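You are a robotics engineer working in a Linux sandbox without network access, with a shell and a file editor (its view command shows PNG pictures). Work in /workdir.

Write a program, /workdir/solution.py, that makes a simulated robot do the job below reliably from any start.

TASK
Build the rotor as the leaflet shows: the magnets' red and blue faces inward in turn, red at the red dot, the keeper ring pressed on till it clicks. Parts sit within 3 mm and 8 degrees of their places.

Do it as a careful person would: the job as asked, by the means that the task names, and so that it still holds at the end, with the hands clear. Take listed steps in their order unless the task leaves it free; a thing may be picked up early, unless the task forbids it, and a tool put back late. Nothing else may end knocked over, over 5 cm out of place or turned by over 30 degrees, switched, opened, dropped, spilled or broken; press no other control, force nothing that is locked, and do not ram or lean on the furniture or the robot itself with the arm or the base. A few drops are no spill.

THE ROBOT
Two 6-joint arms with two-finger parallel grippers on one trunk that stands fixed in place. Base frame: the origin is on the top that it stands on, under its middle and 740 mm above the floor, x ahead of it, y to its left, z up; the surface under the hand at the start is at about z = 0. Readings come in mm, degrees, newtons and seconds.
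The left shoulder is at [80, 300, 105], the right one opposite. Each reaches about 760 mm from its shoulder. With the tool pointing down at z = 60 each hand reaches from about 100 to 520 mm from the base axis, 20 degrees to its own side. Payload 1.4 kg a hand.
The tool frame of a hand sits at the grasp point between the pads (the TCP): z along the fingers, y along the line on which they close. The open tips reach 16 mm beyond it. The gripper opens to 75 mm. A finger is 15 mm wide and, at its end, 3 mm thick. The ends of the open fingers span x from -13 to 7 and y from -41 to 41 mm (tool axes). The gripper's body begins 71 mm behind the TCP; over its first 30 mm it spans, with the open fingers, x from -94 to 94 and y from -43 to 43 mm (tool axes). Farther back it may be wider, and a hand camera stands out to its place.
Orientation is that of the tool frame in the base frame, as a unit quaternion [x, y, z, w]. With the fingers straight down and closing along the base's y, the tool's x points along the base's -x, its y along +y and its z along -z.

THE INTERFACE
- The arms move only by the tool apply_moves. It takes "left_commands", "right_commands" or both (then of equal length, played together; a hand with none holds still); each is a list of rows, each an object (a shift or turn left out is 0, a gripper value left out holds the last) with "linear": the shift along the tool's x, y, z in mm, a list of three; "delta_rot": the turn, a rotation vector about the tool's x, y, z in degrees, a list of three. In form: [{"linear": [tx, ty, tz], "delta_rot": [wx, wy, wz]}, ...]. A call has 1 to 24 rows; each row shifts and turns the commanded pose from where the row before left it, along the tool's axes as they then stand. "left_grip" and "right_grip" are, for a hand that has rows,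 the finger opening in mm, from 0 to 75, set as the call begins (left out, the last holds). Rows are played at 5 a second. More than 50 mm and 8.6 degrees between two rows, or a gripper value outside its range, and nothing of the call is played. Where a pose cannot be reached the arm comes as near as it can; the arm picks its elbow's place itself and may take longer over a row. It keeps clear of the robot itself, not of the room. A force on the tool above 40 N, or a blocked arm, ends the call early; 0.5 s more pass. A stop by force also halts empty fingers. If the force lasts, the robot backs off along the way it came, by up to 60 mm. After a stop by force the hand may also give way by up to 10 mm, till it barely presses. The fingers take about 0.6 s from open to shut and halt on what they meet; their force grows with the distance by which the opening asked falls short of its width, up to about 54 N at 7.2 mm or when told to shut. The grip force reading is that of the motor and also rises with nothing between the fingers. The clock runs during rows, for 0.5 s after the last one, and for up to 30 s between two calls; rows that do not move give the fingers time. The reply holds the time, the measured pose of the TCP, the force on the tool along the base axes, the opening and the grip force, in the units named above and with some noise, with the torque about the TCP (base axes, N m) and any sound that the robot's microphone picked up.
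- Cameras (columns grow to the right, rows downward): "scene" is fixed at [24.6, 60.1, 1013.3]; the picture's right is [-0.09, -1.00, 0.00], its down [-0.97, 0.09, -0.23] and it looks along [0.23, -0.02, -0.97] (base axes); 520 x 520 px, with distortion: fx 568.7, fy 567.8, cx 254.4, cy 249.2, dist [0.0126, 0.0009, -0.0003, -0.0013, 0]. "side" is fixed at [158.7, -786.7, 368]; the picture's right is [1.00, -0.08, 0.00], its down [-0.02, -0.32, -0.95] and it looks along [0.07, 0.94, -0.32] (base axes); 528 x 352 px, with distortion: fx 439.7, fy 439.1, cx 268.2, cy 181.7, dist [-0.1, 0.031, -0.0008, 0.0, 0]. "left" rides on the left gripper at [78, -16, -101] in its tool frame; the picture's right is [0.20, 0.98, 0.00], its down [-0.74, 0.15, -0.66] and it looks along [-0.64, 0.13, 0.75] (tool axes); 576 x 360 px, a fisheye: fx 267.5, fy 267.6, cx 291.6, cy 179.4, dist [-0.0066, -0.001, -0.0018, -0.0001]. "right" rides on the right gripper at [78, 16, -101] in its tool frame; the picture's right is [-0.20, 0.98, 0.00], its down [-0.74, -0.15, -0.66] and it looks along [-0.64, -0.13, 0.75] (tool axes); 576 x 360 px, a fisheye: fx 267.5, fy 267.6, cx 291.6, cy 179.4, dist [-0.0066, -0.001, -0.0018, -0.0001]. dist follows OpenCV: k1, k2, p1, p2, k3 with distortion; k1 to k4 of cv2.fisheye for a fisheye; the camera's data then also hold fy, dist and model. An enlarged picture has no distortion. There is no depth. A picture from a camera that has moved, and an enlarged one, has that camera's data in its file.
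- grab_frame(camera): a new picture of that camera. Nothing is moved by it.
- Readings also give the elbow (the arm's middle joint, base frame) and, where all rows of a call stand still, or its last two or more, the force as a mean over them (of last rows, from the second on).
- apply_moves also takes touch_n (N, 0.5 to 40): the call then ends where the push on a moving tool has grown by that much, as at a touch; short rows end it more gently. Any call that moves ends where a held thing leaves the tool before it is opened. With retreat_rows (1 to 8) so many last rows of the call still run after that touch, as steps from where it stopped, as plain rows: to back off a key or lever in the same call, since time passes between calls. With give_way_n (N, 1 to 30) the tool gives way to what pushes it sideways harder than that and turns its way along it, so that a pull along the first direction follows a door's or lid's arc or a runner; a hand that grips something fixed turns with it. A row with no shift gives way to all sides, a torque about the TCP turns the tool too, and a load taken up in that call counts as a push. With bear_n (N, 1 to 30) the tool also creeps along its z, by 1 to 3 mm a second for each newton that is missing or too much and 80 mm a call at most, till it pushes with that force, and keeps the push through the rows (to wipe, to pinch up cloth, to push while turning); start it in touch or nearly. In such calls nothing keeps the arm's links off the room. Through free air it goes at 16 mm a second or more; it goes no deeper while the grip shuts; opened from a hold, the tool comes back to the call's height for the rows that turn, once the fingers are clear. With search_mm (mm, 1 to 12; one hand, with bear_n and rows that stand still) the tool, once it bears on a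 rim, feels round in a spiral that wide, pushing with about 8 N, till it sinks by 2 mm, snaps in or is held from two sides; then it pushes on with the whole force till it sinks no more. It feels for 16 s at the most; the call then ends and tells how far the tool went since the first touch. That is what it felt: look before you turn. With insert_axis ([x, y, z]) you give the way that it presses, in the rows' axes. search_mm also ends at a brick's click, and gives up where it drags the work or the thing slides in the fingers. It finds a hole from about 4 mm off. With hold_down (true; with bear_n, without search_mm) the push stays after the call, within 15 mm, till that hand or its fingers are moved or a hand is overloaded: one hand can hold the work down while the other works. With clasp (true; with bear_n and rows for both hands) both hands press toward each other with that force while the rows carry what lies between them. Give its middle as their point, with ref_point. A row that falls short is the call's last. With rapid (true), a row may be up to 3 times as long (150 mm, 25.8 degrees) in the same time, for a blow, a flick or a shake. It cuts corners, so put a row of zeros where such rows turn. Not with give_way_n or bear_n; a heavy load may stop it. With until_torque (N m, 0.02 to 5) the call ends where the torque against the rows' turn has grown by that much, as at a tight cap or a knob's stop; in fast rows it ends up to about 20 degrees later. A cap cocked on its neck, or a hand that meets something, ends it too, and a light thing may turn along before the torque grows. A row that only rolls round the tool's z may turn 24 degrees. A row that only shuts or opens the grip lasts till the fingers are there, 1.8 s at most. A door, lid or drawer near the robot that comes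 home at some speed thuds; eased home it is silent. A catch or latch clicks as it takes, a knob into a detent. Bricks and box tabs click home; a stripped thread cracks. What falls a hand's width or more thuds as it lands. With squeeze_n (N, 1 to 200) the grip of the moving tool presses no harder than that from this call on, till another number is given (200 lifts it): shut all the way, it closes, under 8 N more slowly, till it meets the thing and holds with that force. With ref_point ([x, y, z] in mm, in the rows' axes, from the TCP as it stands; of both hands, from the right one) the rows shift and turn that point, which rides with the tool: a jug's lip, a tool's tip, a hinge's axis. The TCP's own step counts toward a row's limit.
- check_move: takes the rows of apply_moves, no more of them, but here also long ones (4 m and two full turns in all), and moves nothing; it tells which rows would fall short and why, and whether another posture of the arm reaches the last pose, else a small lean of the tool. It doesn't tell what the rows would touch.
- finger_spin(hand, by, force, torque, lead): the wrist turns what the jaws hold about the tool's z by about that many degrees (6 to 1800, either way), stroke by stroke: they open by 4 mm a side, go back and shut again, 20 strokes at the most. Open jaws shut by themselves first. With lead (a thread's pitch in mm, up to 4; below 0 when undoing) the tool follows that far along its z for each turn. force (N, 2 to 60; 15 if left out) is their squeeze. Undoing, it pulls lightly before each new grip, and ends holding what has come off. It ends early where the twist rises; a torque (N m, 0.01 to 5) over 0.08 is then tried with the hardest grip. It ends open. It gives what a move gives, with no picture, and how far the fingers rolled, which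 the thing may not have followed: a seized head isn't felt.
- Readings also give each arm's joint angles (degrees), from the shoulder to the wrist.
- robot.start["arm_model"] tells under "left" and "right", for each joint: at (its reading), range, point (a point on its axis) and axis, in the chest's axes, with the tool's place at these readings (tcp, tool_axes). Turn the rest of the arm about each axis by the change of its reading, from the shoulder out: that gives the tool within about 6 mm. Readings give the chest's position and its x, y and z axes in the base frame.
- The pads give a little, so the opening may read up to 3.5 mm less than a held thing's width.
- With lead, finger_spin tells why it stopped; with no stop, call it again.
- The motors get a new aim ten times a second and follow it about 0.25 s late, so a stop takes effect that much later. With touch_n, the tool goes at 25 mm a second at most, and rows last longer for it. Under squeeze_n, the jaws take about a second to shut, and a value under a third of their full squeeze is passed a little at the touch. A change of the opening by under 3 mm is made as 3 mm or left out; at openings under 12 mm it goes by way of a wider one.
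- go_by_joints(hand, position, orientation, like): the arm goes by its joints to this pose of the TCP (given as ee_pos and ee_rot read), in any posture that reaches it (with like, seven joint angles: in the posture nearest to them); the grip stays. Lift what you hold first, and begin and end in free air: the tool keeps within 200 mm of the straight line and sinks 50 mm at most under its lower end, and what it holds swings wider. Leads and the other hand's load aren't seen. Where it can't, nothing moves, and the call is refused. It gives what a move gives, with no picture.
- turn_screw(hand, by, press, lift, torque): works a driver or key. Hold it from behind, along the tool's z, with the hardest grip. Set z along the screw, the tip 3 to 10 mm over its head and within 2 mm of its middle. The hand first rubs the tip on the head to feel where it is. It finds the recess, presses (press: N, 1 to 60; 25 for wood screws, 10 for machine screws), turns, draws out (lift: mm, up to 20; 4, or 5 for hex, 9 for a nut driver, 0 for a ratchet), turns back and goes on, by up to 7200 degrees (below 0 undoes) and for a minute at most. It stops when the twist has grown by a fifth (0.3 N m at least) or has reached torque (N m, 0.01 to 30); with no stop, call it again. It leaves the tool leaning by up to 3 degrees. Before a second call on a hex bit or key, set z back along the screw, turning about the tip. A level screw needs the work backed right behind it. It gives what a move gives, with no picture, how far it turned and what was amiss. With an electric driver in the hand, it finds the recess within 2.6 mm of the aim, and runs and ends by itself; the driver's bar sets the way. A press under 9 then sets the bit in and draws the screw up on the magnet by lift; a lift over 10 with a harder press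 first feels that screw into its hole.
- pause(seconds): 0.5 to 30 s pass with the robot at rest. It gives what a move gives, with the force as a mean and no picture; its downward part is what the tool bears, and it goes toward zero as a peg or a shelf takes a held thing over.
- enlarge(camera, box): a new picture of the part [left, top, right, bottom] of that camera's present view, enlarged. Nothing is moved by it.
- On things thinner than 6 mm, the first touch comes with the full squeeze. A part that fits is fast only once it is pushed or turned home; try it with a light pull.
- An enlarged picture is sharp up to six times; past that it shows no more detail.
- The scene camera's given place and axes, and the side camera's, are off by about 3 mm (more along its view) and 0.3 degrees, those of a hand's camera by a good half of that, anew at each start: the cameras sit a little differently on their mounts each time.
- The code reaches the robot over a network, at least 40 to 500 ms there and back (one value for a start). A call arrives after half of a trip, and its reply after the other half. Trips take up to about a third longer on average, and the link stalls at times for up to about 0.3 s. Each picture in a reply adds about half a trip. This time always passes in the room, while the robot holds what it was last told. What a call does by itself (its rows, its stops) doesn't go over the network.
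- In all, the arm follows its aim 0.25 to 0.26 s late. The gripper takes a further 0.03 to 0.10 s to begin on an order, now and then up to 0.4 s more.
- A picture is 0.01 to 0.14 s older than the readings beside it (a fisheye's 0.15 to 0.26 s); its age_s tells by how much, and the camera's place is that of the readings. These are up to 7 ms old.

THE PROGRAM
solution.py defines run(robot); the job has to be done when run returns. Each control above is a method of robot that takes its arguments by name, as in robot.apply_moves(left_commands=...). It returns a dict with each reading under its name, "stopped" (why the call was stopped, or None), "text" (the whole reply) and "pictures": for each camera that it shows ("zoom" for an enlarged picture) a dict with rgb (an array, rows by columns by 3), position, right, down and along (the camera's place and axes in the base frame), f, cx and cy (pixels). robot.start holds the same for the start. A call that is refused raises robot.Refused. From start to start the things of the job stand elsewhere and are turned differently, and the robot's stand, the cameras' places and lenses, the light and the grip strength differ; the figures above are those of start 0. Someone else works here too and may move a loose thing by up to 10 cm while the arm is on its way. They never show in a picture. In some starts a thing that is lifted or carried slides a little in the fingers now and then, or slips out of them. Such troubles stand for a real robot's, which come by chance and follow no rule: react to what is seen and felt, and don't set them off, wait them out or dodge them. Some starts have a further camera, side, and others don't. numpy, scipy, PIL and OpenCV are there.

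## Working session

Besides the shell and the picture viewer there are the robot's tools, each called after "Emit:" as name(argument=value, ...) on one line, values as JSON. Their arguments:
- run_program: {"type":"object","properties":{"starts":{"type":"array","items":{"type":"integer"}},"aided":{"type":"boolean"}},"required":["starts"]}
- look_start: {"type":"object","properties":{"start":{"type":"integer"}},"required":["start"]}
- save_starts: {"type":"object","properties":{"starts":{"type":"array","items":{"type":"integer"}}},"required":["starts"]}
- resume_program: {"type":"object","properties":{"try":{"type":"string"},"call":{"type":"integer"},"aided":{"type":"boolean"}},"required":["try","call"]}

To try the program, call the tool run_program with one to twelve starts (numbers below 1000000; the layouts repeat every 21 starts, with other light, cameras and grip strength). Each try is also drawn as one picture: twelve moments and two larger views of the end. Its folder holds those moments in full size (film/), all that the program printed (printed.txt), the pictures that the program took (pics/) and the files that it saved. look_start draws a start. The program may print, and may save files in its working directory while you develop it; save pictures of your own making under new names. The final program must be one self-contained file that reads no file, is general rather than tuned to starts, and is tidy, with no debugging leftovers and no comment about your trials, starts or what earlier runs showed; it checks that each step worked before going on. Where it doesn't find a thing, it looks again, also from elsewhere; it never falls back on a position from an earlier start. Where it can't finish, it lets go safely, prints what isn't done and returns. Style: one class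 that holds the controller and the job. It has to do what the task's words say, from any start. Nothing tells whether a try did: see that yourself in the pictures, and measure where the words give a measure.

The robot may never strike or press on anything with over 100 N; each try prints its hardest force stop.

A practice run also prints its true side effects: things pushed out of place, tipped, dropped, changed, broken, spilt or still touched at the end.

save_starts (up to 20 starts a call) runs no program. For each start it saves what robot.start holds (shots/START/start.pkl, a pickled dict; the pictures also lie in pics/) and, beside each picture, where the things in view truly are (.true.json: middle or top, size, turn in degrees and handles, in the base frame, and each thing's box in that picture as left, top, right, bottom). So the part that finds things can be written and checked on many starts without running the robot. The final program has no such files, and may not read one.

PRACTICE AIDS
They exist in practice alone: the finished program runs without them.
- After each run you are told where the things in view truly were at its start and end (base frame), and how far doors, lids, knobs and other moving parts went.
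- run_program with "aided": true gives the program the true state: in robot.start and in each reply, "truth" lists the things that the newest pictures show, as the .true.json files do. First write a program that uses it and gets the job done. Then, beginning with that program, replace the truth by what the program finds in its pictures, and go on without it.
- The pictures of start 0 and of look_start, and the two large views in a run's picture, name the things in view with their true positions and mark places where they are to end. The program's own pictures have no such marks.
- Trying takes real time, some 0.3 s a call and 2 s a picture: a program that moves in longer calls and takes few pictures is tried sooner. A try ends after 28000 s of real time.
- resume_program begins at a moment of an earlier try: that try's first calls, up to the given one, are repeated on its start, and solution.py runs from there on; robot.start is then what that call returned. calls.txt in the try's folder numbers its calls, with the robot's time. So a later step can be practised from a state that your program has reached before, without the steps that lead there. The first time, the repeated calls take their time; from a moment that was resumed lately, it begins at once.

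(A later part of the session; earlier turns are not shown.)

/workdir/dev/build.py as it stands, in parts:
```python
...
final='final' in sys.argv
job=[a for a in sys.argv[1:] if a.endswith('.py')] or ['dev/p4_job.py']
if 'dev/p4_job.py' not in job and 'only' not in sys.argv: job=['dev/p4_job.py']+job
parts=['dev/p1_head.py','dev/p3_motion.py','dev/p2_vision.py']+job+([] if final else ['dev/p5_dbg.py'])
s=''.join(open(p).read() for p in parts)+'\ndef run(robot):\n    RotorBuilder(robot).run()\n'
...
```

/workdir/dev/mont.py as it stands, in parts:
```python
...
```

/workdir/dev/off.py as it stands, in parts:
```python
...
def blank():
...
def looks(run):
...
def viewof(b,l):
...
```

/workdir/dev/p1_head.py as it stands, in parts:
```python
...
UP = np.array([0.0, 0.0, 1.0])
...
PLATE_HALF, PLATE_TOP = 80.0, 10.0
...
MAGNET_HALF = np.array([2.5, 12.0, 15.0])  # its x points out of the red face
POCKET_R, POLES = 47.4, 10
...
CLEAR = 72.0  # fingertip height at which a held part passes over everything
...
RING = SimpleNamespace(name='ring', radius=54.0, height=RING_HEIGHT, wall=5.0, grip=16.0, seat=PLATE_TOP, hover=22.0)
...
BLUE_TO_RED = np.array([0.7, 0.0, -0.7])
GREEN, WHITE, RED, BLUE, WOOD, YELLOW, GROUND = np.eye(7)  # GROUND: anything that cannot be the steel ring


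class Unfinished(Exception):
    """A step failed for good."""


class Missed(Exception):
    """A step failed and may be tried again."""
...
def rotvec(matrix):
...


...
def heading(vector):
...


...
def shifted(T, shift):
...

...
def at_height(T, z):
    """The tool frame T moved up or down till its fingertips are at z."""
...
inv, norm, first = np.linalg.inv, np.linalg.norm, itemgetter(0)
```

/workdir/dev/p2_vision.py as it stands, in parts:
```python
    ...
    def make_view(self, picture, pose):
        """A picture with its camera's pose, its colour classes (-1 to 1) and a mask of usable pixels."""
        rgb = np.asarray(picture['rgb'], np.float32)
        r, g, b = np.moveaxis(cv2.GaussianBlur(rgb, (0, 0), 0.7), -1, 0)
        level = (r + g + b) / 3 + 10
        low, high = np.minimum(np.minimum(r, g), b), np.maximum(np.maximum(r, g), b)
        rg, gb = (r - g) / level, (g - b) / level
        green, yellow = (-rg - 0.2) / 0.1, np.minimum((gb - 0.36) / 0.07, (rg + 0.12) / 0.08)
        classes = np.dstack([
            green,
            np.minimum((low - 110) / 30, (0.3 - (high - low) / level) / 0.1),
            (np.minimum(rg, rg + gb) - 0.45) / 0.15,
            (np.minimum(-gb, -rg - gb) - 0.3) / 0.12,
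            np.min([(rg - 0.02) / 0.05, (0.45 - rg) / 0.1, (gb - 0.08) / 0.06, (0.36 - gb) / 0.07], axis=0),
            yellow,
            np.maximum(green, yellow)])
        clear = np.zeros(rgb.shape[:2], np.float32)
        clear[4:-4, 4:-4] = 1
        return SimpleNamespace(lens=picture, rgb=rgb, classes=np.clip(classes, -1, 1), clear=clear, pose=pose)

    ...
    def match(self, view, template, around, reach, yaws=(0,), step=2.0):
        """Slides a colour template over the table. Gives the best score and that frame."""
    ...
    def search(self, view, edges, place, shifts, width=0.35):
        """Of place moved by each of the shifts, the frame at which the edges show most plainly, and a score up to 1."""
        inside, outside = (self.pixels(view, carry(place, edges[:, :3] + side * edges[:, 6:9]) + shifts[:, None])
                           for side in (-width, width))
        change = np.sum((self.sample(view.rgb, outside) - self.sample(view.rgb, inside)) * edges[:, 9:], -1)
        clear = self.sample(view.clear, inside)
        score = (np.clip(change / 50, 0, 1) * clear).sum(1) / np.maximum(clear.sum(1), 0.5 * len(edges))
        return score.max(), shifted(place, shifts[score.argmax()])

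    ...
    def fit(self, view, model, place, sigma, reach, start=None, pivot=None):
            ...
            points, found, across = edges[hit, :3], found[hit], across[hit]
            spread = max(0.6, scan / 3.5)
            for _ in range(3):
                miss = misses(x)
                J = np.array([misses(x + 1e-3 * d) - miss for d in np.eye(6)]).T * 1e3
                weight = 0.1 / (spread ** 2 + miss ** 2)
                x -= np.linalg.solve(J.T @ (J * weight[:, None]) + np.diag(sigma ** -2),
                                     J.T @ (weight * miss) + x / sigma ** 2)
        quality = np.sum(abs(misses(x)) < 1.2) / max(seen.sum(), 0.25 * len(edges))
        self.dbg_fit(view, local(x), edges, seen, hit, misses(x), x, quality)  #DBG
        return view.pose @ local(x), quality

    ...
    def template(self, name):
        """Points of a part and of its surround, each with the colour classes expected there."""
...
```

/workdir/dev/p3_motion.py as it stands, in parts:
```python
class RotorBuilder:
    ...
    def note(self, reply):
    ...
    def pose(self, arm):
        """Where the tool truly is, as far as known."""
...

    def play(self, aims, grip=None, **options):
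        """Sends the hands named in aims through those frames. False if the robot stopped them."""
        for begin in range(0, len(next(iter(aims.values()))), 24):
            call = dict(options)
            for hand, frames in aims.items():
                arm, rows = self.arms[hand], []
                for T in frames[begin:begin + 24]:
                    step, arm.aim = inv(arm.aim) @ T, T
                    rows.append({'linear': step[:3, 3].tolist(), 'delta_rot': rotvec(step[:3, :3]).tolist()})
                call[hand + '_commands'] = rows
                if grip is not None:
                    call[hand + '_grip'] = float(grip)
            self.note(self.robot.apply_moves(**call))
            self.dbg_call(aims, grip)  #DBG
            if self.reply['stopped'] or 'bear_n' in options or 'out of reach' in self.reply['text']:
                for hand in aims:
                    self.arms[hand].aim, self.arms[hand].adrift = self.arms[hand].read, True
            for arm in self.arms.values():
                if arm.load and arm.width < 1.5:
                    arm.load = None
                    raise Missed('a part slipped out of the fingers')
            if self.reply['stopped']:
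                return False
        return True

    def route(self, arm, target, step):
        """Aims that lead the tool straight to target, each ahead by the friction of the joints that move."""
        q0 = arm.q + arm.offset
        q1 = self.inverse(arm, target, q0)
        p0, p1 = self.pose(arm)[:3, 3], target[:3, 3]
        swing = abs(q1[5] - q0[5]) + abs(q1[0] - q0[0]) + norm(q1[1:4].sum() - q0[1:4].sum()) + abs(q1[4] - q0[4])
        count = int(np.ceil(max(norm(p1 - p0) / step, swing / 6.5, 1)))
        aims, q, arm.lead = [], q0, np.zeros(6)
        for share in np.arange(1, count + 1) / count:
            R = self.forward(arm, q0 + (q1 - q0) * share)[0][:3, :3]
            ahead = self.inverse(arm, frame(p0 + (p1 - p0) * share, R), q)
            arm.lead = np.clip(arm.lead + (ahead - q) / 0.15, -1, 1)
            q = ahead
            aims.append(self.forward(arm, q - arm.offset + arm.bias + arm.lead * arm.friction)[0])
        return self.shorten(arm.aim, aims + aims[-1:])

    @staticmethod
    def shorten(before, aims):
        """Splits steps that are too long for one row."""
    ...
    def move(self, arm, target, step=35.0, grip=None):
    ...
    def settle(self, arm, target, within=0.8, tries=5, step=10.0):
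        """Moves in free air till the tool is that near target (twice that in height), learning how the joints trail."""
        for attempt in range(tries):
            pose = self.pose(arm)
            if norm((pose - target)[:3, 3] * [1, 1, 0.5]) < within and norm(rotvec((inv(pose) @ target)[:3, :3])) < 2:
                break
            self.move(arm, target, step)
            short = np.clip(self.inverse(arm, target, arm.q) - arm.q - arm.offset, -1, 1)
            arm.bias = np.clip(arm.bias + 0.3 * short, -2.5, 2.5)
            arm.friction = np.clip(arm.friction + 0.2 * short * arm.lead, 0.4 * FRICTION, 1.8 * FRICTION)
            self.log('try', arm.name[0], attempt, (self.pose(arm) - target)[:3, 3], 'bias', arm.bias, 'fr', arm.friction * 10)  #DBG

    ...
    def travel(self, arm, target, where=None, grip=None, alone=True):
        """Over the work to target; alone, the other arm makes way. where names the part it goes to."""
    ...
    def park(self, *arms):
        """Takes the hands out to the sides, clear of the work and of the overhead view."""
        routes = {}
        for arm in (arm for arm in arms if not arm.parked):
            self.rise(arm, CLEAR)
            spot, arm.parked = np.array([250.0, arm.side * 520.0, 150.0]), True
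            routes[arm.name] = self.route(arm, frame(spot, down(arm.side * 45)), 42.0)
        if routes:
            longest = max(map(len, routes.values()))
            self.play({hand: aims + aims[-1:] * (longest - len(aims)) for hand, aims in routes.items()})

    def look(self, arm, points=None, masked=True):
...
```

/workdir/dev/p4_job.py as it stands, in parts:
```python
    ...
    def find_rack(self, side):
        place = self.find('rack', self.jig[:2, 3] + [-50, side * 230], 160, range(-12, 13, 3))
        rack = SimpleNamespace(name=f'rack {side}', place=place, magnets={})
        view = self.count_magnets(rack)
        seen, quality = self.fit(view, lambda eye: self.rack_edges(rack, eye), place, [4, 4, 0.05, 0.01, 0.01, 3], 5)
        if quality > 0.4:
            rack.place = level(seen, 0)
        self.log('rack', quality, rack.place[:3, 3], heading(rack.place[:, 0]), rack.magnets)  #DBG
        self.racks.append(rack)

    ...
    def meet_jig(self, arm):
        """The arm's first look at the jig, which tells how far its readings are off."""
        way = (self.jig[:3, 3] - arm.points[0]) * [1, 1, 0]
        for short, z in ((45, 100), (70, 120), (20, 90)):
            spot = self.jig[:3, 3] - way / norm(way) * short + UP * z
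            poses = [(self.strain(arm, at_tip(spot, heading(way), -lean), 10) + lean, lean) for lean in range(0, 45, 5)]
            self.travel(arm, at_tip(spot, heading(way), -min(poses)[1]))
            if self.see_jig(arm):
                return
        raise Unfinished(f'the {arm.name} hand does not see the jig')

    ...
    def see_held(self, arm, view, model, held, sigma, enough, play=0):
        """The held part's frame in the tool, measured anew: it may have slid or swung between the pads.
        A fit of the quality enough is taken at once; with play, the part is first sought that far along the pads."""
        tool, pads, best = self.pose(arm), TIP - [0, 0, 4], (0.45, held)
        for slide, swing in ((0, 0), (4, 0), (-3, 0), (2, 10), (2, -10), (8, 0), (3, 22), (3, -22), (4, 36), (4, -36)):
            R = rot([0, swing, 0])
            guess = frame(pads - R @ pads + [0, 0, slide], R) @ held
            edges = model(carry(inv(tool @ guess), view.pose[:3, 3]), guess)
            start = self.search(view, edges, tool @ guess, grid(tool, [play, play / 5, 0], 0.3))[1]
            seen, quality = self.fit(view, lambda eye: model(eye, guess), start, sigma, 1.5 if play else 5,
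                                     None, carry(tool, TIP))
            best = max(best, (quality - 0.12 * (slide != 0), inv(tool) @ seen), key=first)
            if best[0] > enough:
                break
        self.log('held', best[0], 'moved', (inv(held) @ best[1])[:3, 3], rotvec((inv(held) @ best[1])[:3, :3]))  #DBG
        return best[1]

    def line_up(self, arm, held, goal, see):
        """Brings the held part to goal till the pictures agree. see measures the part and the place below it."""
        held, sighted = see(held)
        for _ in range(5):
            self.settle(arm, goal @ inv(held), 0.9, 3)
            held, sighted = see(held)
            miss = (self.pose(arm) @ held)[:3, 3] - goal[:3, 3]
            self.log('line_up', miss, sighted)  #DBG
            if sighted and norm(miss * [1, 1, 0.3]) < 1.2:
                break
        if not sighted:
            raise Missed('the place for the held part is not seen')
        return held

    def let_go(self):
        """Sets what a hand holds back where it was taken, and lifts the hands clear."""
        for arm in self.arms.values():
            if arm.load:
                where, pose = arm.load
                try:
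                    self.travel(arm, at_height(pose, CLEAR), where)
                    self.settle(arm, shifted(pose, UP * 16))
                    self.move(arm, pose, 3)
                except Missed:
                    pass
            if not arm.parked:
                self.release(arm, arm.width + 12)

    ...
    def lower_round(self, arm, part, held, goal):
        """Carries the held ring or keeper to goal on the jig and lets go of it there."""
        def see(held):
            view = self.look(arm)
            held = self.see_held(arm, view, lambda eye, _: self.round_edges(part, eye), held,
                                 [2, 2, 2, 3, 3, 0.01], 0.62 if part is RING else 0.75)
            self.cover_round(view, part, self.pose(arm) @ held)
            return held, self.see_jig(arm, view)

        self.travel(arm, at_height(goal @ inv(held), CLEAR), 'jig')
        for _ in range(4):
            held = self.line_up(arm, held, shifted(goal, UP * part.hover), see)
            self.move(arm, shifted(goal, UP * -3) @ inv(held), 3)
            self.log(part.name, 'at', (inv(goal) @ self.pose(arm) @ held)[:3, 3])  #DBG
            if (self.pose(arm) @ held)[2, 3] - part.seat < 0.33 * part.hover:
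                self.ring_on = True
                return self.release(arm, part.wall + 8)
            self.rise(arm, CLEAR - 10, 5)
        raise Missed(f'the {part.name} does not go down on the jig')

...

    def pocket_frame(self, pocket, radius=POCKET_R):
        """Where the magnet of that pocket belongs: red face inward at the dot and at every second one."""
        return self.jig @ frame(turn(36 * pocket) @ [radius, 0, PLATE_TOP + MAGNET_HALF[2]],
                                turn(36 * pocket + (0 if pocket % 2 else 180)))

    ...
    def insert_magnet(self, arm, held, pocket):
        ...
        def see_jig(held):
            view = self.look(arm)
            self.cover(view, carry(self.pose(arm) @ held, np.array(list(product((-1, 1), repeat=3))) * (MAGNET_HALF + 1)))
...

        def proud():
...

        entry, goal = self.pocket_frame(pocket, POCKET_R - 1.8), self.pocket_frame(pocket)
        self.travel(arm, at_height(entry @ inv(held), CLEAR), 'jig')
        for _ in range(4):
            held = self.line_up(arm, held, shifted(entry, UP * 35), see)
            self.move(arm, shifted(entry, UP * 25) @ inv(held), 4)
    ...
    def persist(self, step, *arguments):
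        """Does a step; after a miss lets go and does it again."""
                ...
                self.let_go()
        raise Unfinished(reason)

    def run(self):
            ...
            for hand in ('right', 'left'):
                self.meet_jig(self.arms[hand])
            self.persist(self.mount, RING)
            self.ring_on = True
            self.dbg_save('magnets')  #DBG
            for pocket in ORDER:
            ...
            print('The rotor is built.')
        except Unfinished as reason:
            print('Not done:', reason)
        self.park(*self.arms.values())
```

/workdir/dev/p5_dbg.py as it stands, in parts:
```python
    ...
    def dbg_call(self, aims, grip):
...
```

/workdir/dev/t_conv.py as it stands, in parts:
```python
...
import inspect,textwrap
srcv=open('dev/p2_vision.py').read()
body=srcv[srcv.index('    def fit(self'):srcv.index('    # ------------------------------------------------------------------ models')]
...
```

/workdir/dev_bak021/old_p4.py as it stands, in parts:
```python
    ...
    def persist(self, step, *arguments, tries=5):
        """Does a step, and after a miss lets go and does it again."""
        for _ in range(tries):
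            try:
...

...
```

```bash
cd /workdir; grep -B32 "held 0.79 moved" runs/023_start32/log.txt | head -18 | grep -vE "try " | sed 's/  */ /g' | cut -c1-130; cd runs/023_start32; python3 ../../dev/mont.py ../../dev/m.png 3 0.55 fit_043_0.jpg fit_045_1.jpg fit_047_0.jpg
```

```text
[ 176 p40] mv l 6 tip [237.7 175.2 27.6] tilt [0.2 0.2] yaw -90.0 w 4.00 F [-0.3, 0.2, 2.0] 
[ 179 p40] mv l 8 tip [237.8 175.4 72.8] tilt [-0. 0.1] yaw -90.1 w 4.00 F [0.2, 0.7, -2.1] 
[ 181 p40] mv l 7 tip [285.8 56.2 72. ] tilt [0.2 0. ] yaw -125.7 w 4.00 F [-1.5, 2.0, -1.2] 
[ 181 p41] fit [ 0.1 -0.1 -0.1 0.2 -0.1 0.3] q 0.89 n 54
[ 181 p41] held 0.89 moved [ 0.1 -0.1 -0.1] [ 0.2 -0.1 0.3]
[ 181 p42] fit [ 0.1 4.3 -0.9 0.1 0.3 -0.2] q 1.00 n 205
[ 181 p42] register [-0.2 -4.3 0.9] [-0.1 -0.3 0.2]
[ 183 p42] mv l 2 tip [285.1 56.4 66.3] tilt [0.3 0.3] yaw -126.5 w 4.00 F [1.2, -2.2, 0.5] 
[ 184 p42] mv l 2 tip [286.2 56. 67.7] tilt [ 0.1 -0.1] yaw -126.2 w 4.00 F [-0.2, 0.3, -2.2] 
[ 184 p43] fit [-0. -0.3 0.1 1.4 0.2 0.1] q 0.84 n 55
[ 184 p43] held 0.84 moved [0.3 0.2 0.1] [1.4 0.2 0.1]
[ 184 p44] fit [ 1.4 0.7 -0.1 -0.1 -0.2 0.4] q 1.00 n 194
[ 184 p44] register [-1.5 -0.7 0.2] [ 0.1 0.2 -0.4]
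[ 184 p44] line_up [-1.4 -0.9 0.3] True
[ 187 p44] mv l 2 tip [286.4 55.5 69. ] tilt [-1.6 0.3] yaw -126.5 w 4.00 F [1.2, -2.1, 0.3] 
```

View /workdir/dev/m.png

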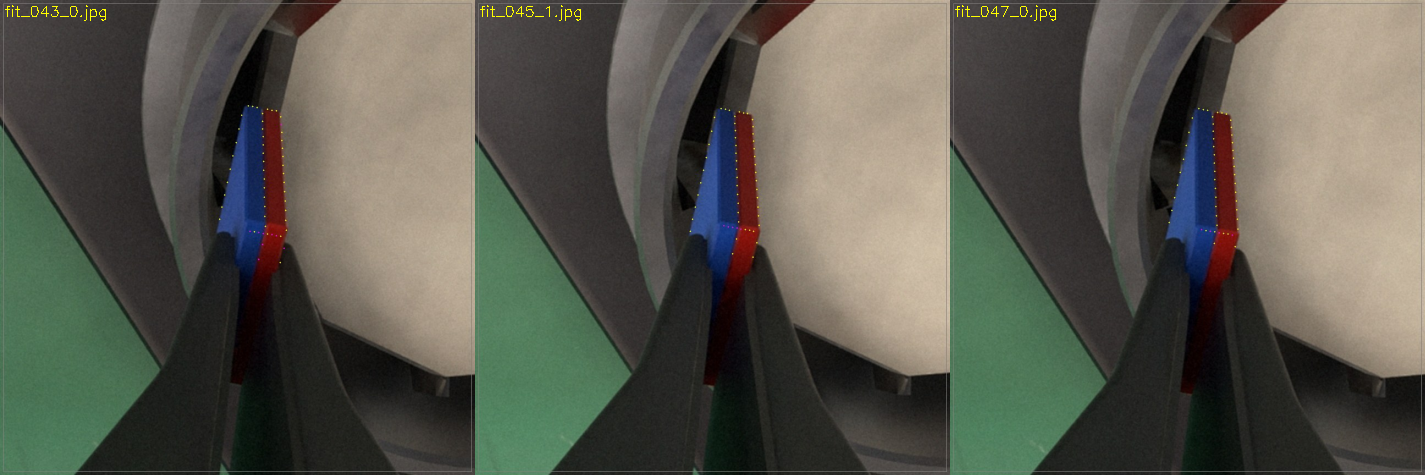

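```bash
cd /workdir; cp -r dev dev_bak023; python3 - <<'E'
def sub(p,*pairs):
    s=open(p).read()
    for a,b in pairs:
        assert s.count(a)==1,(p,a,s.count(a))
        s=s.replace(a,b)
    open(p,'w').write(s)
s=open('dev/p3_motion.py').read()
a=s.index("    def play(self"); b=s.index("    def route(self")
s=s[:a]+'''    def play(self, aims, grip=None, **options):
        """Sends the hands named in aims through those frames. False if the robot stopped them."""
        while aims:
            aims = {hand: self.shorten(self.arms[hand].aim, frames) for hand, frames in aims.items()}
            count, call, ends = min(24, max(map(len, aims.values()))), dict(options), {}
            for hand, frames in aims.items():
                way = [self.arms[hand].aim] + (frames + frames[-1:] * count)[:count]
                steps, ends[hand] = [inv(a) @ b for a, b in zip(way, way[1:])], way[-1]
                call[hand + '_commands'] = [
                    {'linear': step[:3, 3].tolist(), 'delta_rot': rotvec(step[:3, :3]).tolist()} for step in steps]
                if grip is not None:
                    call[hand + '_grip'] = float(grip)
            self.note(self.robot.apply_moves(**call))
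            self.dbg_call(aims, grip)  #DBG
            astray = self.reply['stopped'] or 'bear_n' in options or 'out of reach' in self.reply['text']
            for hand, end in ends.items():
                arm = self.arms[hand]
                arm.aim, arm.adrift = (arm.read, True) if astray else (end, arm.adrift)
            for arm in self.arms.values():
                if arm.load and arm.width < 1.5:
                    arm.load = None
                    raise Missed('a part slipped out of the fingers')
            if self.reply['stopped']:
                return False
            aims = {hand: frames[count:] for hand, frames in aims.items() if frames[count:]}
        return True

'''+s[b:]
open('dev/p3_motion.py','w').write(s)
sub('dev/p3_motion.py',
("        return self.shorten(arm.aim, aims + aims[-1:])\n","        return aims + aims[-1:]\n"),
("""        if routes:
            longest = max(map(len, routes.values()))
            self.play({hand: aims + aims[-1:] * (longest - len(aims)) for hand, aims in routes.items()})
""","        self.play(routes)\n"),
("for attempt in range(tries):","for _ in range(tries):"),
("arm.name[0], attempt, ","arm.name[0], _, "),
('''"""Moves in free air till the tool is that near target (twice that in height), learning how the joints trail."""''',
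 '''"""Moves in free air till the tool is that near target, learning how the joints trail."""'''),
("""            pose = self.pose(arm)
            if norm((pose - target)[:3, 3] * [1, 1, 0.5]) < within and norm(rotvec((inv(pose) @ target)[:3, :3])) < 2:
""","""            pose = self.pose(arm)
            shift, swing = (pose - target)[:3, 3], rotvec((inv(pose) @ target)[:3, :3])
            if norm(shift * [1, 1, 0.5]) < within and norm(swing) < 2:
"""))
sub('dev/p1_head.py',
('''class Unfinished(Exception):
    """A step failed for good."""


''',''),
("""GREEN, WHITE, RED, BLUE, WOOD, YELLOW, GROUND = np.eye(7)  # GROUND: anything that cannot be the steel ring""",
 """GREEN, WHITE, RED, BLUE, WOOD, YELLOW, GROUND = np.eye(7)  # GROUND: whatever cannot be the steel ring"""))
sub('dev/p2_vision.py',
("        level = (r + g + b) / 3 + 10\n","        light = (r + g + b) / 3 + 10\n"),
("(r - g) / level, (g - b) / level","(r - g) / light, (g - b) / light"),
("(high - low) / level)","(high - low) / light)"),
("max(seen.sum(), 0.25 * len(edges))","max(seen.sum(), 0.25 * len(edges), 1)"),
("np.maximum(clear.sum(1), 0.5 * len(edges))","np.maximum(clear.sum(1), 0.5 * len(edges) + 0.01)"))
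sub('dev/p4_job.py',
("raise Unfinished(f'the {arm.name} hand does not see the jig')","raise Missed(f'the {arm.name} hand does not see the jig')"),
("quality - 0.12 * (slide != 0)","quality - 0.18 * (slide != 0)"),
("self.jig[:2, 3] + [-50, side * 230], 160, range(-12, 13, 3))","self.jig[:2, 3] + [0, side * 260], 200, range(-90, 90, 3))"),
("""                    self.settle(arm, shifted(pose, UP * 16))
                    self.move(arm, pose, 3)
""","""                    for _ in range(4):
                        self.settle(arm, shifted(pose, UP * 22))
                        self.move(arm, pose, 3)
                        if self.pose(arm)[2, 3] < pose[2, 3] + 4:
                            break
"""),
("""        entry, goal = self.pocket_frame(pocket, POCKET_R - 1.8), self.pocket_frame(pocket)
        self.travel(arm, at_height(entry @ inv(held), CLEAR), 'jig')
        for _ in range(4):
""","""        goal = self.pocket_frame(pocket)
        self.travel(arm, at_height(goal @ inv(held), CLEAR), 'jig')
        for aside in (0, 0, 2, -2, 0, 3, -3):
            entry, goal = self.pocket_frame(pocket, -1.8, aside), self.pocket_frame(pocket, 0, aside)
"""),
("""    def pocket_frame(self, pocket, radius=POCKET_R):""","""    def pocket_frame(self, pocket, outward=0.0, aside=0.0):"""),
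("[radius, 0, PLATE_TOP + MAGNET_HALF[2]]","[POCKET_R + outward, aside, PLATE_TOP + MAGNET_HALF[2]]"),
("""        for _ in range(5):
            try:
                return step(*arguments)
            except Missed as miss:
""","""        for _ in range(6):
            try:
                return step(*arguments)
            except (Missed, self.robot.Refused) as miss:
"""),
("        raise Unfinished(reason)","        raise Missed(reason)"),
("                self.meet_jig(self.arms[hand])","                self.persist(self.meet_jig, self.arms[hand])"),
("""            self.persist(self.mount, RING)
            self.ring_on = True
""","""            self.persist(self.mount, RING)
            self.ring_on = True
"""),
("""        except Unfinished as reason:
            print('Not done:', reason)
""","""        except Missed as reason:
            print(f'Not done, with {len(self.filled)} of {POLES} magnets seated and the keeper not fast: {reason}.')
"""))
E
sed -i 's/except Unfinished/except Missed/' dev/x5.py
cat > dev/t_rack.py <<'E'
exec(open('/workdir/dev/off.py').read())
b=blank()
for run in sorted(glob.glob('runs/023_*')+glob.glob('runs/019_*')):
    L=looks(run); v=viewof(b,L[3]); out=[]; t=time.time()
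    for side in (1,-1):
        sc,pl=b.match(v,b.template('rack'),b.jig[:2,3]+[0,side*260],200,range(-90,90,3))
        out+=[round(float(sc),2),pl[:2,3]-b.jig[:2,3],round(heading(pl[:,0]))]
    print(run[5:],*out,round(time.time()-t,1))
E
python3 dev/t_rack.py; grep -h "MISSED the" -A12 runs/023_start3[38]/log.txt | grep -E "find|plan" | cut -c1-100
```

```text
019_start10 0.9 [-82. 226.] 0 0.91 [ -84. -224.] 0 2.1
019_start11 0.85 [-84. 226.] 0 0.84 [ -84. -224.] 0 1.9
019_start13 0.91 [-82. 224.] 0 0.91 [ -82. -222.] 0 1.9
019_start14 0.87 [-86. 226.] 0 0.88 [ -84. -226.] 0 1.9
019_start15 0.94 [-84. 226.] 0 0.92 [ -86. -226.] 0 1.9
019_start16 0.86 [-86. 228.] 0 0.88 [ -84. -226.] 0 1.9
019_start17 0.83 [-88. 226.] 0 0.84 [ -86. -226.] 0 1.7
019_start18 0.93 [-84. 226.] 0 0.92 [ -82. -226.] 0 1.5
019_start19 0.93 [-86. 228.] 0 0.93 [ -84. -226.] 0 1.9
019_start8 0.9 [-84. 226.] 0 0.89 [ -84. -226.] 0 1.9
023_start28 0.87 [-86. 226.] 0 0.84 [ -82. -226.] 0 2.0
023_start29 0.94 [-84. 226.] 0 0.95 [ -84. -224.] 0 1.9
023_start30 0.96 [-84. 226.] 0 0.95 [ -84. -226.] 0 2.0
023_start31 0.93 [-84. 226.] 0 0.92 [ -84. -224.] 0 1.9
023_start32 0.91 [-84. 228.] 0 0.9 [ -84. -226.] 0 2.0
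023_start33 0.95 [-86. 226.] 0 0.97 [ -86. -224.] 0 2.0
023_start34 0.84 [-84. 226.] 0 0.88 [ -84. -224.] 0 2.0
023_start35 0.81 [-84. 226.] 0 0.83 [ -84. -224.] 0 1.8
023_start36 0.95 [-86. 226.] 0 0.92 [ -84. -224.] 0 1.5
023_start37 0.91 [-84. 228.] 0 0.93 [ -86. -226.] 0 1.4
023_start38 0.95 [-86. 226.] 0 0.95 [ -84. -226.] 0 1.4
023_start39 0.92 [-86. 228.] 0 0.91 [ -84. -226.] 0 1.5
[  471 p130] find keeper 1.00 [ 386. -148.    0.]
[  471 p130] plan keeper 4.48 right -154.99 -108.02
[   41 p11] find ring 0.83 [440. 296.   0.]
[   41 p11] plan ring 3.99 left 179.41 136.81
```

```bash
cd /workdir; for r in 019_start11 019_start17 021_start23; do echo == $r; grep -B7 "slipped" runs/$r/log.txt | grep -E " mv |MISSED" | sed 's/  */ /g' | cut -c1-260; done; grep -l slipped runs/*/log.txt; echo; grep -h "held " runs/023_*/log.txt runs/019_*/log.txt | sed 's/[][]/ /g' | awk '{d=sqrt($6^2+$7^2+$8^2); r=sqrt($9^2+$10^2+$11^2); if(d>2.3||r>3) print}' | sed 's/  */ /g'
```

```text
== 019_start11
[ 458 p131] mv r 6 tip [ 364. -187.2 4.1] tilt [ 0. -0.] yaw -69.0 w 43.90 F [0.2, 0.4, 1.0] 
[ 460 p131] mv r 6 tip [ 364.4 -186.9 2.7] tilt [0.1 0.1] yaw -69.1 w 15.80 F [0.8, 0.4, 4.1] 
[ 462 p131] mv r 11 tip [ 363.7 -186.6 71.4] tilt [ 0. -0.2] yaw -68.9 w 15.80 F [0.3, 0.5, -1.7] 
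[ 465 p131] mv r 10 tip [303.4 -56. 71.8] tilt [0.4 0.2] yaw -59.2 w 0.00 F [0.3, 1.4, 0.8] stopped in row 7 (right hand): the held thing left the tool; the commanded pose is now the measured one
[ 465 p131] MISSED a part slipped out of the fingers
== 019_start17
[ 37 p11] mv l 2 tip [340. 246.9 40.4] tilt [ 0.1 -0.3] yaw 79.8 w 33.10 F [-0.6, -1.1, 1.8] 
[ 39 p11] mv l 8 tip [338.7 246.2 12.9] tilt [-0.1 0.5] yaw 79.4 w 33.10 F [-0.3, -0.4, 0.6] 
[ 42 p11] mv l 6 tip [339.3 245.8 12.1] tilt [-0.3 0.2] yaw 79.3 w 7.00 F [0.1, -0.2, 0.4] 
[ 44 p11] mv l 10 tip [339.6 246.4 47.9] tilt [ 0.1 -0.1] yaw 79.3 w 0.00 F [0.3, -0.8, -1.0] stopped in row 6 (left hand): the held thing left the tool; the commanded pose is now the measured one
[ 44 p11] MISSED a part slipped out of the fingers
== 021_start23
[ 84 p18] mv l 8 tip [304.6 158.1 23.1] tilt [-12.9 6.8] yaw -120.5 w 33.20 F [1.1, 0.9, 1.8] 
[ 86 p18] mv l 6 tip [305.8 156.2 21.8] tilt [-13.3 6.9] yaw -120.6 w 7.00 F [-1.4, 0.2, 5.7] 
[ 88 p18] mv l 9 tip [306.2 156.8 63.5] tilt [-13.6 6.6] yaw -120.5 w 0.00 F [0.5, -0.7, -0.4] stopped in row 7 (left hand): the held thing left the tool; the commanded pose is now the measured one
[ 88 p18] MISSED a part slipped out of the fingers
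runs/019_start11/log.txt
runs/019_start17/log.txt
runs/021_start23/log.txt

 306 p81 held 0.95 moved 0.2 -2.5 -0.3 0.4 -0.2 0. 
 446 p122 held 0.94 moved -0.5 1.2 2.1 -1.4 2.4 -0. 
 189 p45 held 0.79 moved 0.3 -2.2 -4.1 -0.7 0.2 -0.2 
 51 p12 held 0.62 moved -0.8 -0.7 2.1 -2.2 0.7 0. 
 442 p95 held 0.98 moved 0.5 -2.8 -0.3 -0.3 0.1 0.1 
 482 p104 held 0.91 moved -0.1 2.3 -0.4 -0.1 -1. -0.1 
 48 p12 held 0.64 moved -0.7 1.2 -2.1 -0.4 -0.6 -0. 
 271 p80 held 0.62 moved 1. -1.3 -4.2 1.2 -1.7 0.3 
 288 p90 held 0.48 moved -0.9 1.3 -1.2 -8.7 -0. -0.1 
 323 p108 held 0.74 moved 0.8 -1.6 -0.2 8.5 1.7 0.3 
 465 p131 mv r 10 tip 303.4 -56. 71.8 tilt 0.4 0.2 yaw -59.2 w 0.00 F 0.3, 1.4, 0.8 stopped in row 7 (right hand): the held thing left the tool; the commanded pose is now the measured one
 494 p135 held 0.91 moved 0.1 -2.7 0.9 -5.1 4.4 0. 
 425 p95 held 0.98 moved -0. -2.4 -0.1 0.5 0.3 0. 
 486 p166 held 0.95 moved 0. -3.1 -0.3 0.6 -0.2 0.1 
 44 p11 mv l 10 tip 339.6 246.4 47.9 tilt 0.1 -0.1 yaw 79.3 w 0.00 F 0.3, -0.8, -1.0 stopped in row 6 (left hand): the held thing left the tool; the commanded pose is now the measured one
 455 p114 held 0.96 moved -0.2 3.2 0. -0.4 0.6 0. 
 420 p127 held 0.86 moved 0. 1.4 1.4 3.3 0.2 0. 
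```

```bash
cd /workdir; for r in runs/019_* runs/023_* runs/021_*; do echo -n "${r#runs/}: "; grep -E "mv . 6 " $r/log.txt | grep -oE " w [0-9.]+" | awk '$2>4.6 && $2<9 {printf "%s ", $2}'; echo -n "| "; done; echo; grep -h "register\|TRUTH lying\|see ring" runs/019_start17/log.txt | sed -n 3,9p
```

```text
019_start10: 6.60 | 019_start11: 7.00 6.80 | 019_start13: 7.00 | 019_start14: 7.10 | 019_start15: 7.00 | 019_start16: 7.20 | 019_start17: 7.00 7.00 | 019_start18: 6.80 | 019_start19: 7.20 | 019_start8: 7.00 | 023_start28: 7.00 | 023_start29: 7.00 | 023_start30: 7.00 | 023_start31: 6.80 | 023_start32: 7.00 | 023_start33: 7.00 | 023_start34: 6.80 | 023_start35: 7.00 | 023_start36: 6.80 | 023_start37: 7.10 | 023_start38: 6.90 | 023_start39: 6.80 | 021_start21: 7.10 6.90 | 021_start22: 7.20 6.80 | 021_start23: 7.00 7.00 7.30 | 021_start24: 7.00 7.30 | 021_start25: 7.00 6.40 | 
[   33 p10] see ring 0.82 0.93 [-4.5  3.3 -0.2]
[   33 p10] register [0.1 0.3 0.3] [-0.2  0.1 -0. ]
[   35 p11] see ring 0.83 0.81 [0.2 2.5 0.3]
[   35 p11] register [ 0.2  0.3 -0.1] [-0.3  0.2 -0. ]
[   61 p13] see ring 0.83 0.84 [-3.4  1.9 -0.2]
[   61 p13] register [ 0.  -0.   0.2] [0. 0. 0.]
[   64 p14] see ring 0.83 0.80 [ 0.   1.9 -0. ]
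```

```bash
cd /workdir; grep -lE "\[ +271 p80\] held" runs/019_*/log.txt; f=$(grep -lE "\[ +271 p80\] held" runs/019_*/log.txt); grep -E "p(7[4-9]|8[0-9]|90)\] (held|low|line_up|BLOCK)" $f | sed 's/  */ /g' | head -30; grep -lE "\[ +288 p90\] held" runs/019_*/log.txt
```

```text
runs/019_start10/log.txt
[ 236 p74] line_up [-0.1 0.2 -0.4] True
[ 240 p74] low0 [ 0.6 -0.5 5.3] 40.81
[ 240 p75] low [ 0.5 -0.1 5.7] 41.20
[ 271 p80] held 0.62 moved [ 1. -1.3 -4.2] [ 1.2 -1.7 0.3]
[ 275 p82] held 0.94 moved [ 0.3 -0. 0.1] [ 0.1 -0.2 -0.1]
[ 275 p83] line_up [-0.5 -1.3 1.2] True
[ 278 p84] held 0.98 moved [-0. 0.3 0.2] [-0. 0.1 -0.1]
[ 278 p85] line_up [-1.6 1.5 -1.2] True
[ 279 p86] held 0.96 moved [-0.1 -0.1 0.1] [-0.1 0. 0. ]
[ 279 p87] line_up [-0.7 0.3 -0.1] True
[ 284 p87] low0 [-1.4 0.6 12.8] 53.08
[ 284 p88] low [-1.2 0.9 13.6] 53.93
[ 286 p88] low0 [-1.2 0.7 13.5] 53.70
[ 286 p89] low [-1.2 0.4 13.8] 54.00
[ 286 p89] BLOCKED
[ 288 p90] held 0.48 moved [-0.9 1.3 -1.2] [-8.7 -0. -0.1]
runs/019_start10/log.txt
```

```bash
cd /workdir/runs/019_start10; grep -E "p(7[5-9])\]" log.txt | grep -E " mv |register" | sed 's/  */ /g' | cut -c1-110 | tail -12; ls fit_07[1-9]* fit_08[0-2]* | tr '\n' ' '; python3 ../../dev/mont.py ../../dev/m.png 3 0.55 fit_073_0.jpg fit_080_0.jpg fit_082_0.jpg
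```

```text
[ 253 p78] register [ 8.1 -6.8 0.5] [-0.7 -1. -0.1]
[ 255 p78] mv l 5 tip [241.6 334.4 42.2] tilt [-0.4 0.6] yaw 89.6 w 24.00 F [-0.3, -0.4, 0.6] 
[ 255 p79] register [ 1. -1.9 0.8] [-0.3 -0.2 -0.2]
[ 256 p79] mv l 2 tip [243.8 334.8 44. ] tilt [ 0.3 -0.7] yaw 89.9 w 24.00 F [2.0, 0.0, 1.9] 
[ 257 p79] mv l 2 tip [242.8 332.8 41.4] tilt [-0.1 0.2] yaw 89.3 w 24.00 F [-0.3, 0.0, 0.1] 
[ 258 p79] mv l 2 tip [243.7 334.2 43.6] tilt [ 0.2 -0.5] yaw 89.8 w 24.00 F [0.2, 0.8, -0.7] 
[ 259 p79] mv l 2 tip [242.4 333.7 41.2] tilt [-0.1 0.3] yaw 89.6 w 24.00 F [0.0, 0.6, 1.0] 
[ 260 p79] mv l 5 tip [241. 335.3 26.7] tilt [-0.2 0.4] yaw 90.2 w 24.00 F [0.2, -0.3, 0.3] 
[ 261 p79] mv l 2 tip [244.5 333.9 31.4] tilt [ 0.3 -1. ] yaw 89.6 w 24.00 F [-0.1, 0.9, -1.2] 
[ 263 p79] mv l 6 tip [243.6 333.6 31.7] tilt [ 0.5 -0.8] yaw 89.6 w 3.70 F [-0.1, 0.2, 0.1] 
[ 266 p79] mv l 7 tip [243.8 332.7 72.7] tilt [ 0.7 -1.1] yaw 89.4 w 3.70 F [1.0, 1.2, -2.7] 
[ 271 p79] mv l 24 tip [363.7 55.3 71.2] tilt [-0.4 -0.4] yaw -54.3 w 3.70 F [-3.3, 4.1, -1.2] 
fit_071_0.jpg fit_072_0.jpg fit_073_0.jpg fit_074_0.jpg fit_075_0.jpg fit_076_0.jpg fit_077_0.jpg fit_078_0.jpg fit_078_1.jpg fit_079_0.jpg fit_080_0.jpg fit_080_1.jpg fit_080_2.jpg fit_080_3.jpg fit_080_4.jpg fit_080_5.jpg fit_080_6.jpg fit_080_7.jpg fit_080_8.jpg fit_081_0.jpg fit_082_0.jpg 
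```

View /workdir/dev/m.png

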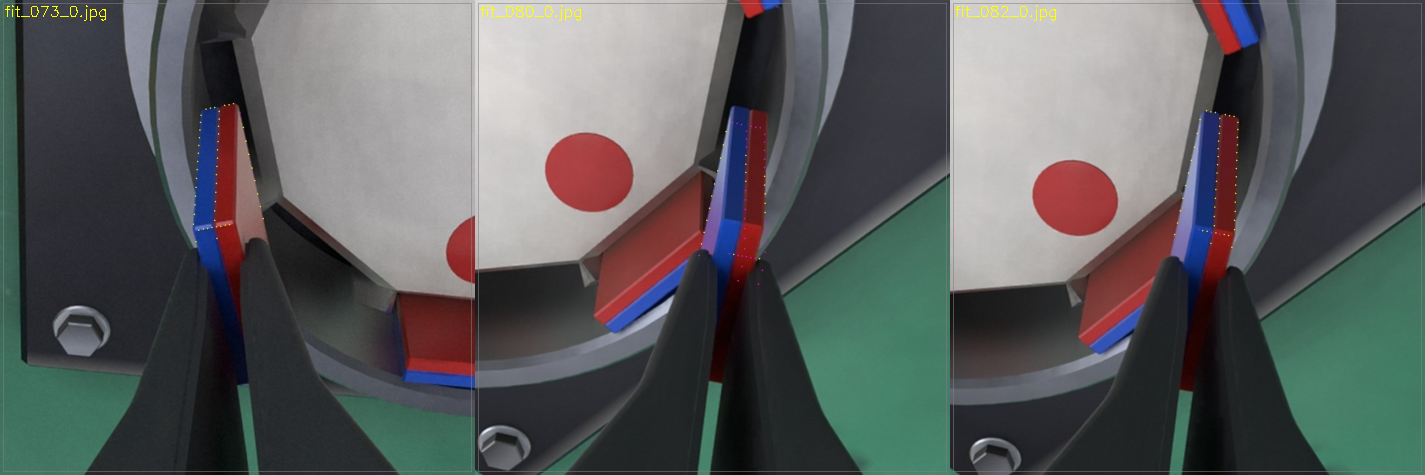

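```bash
cd /workdir; python3 dev/build.py
```

```text
(no output)
```

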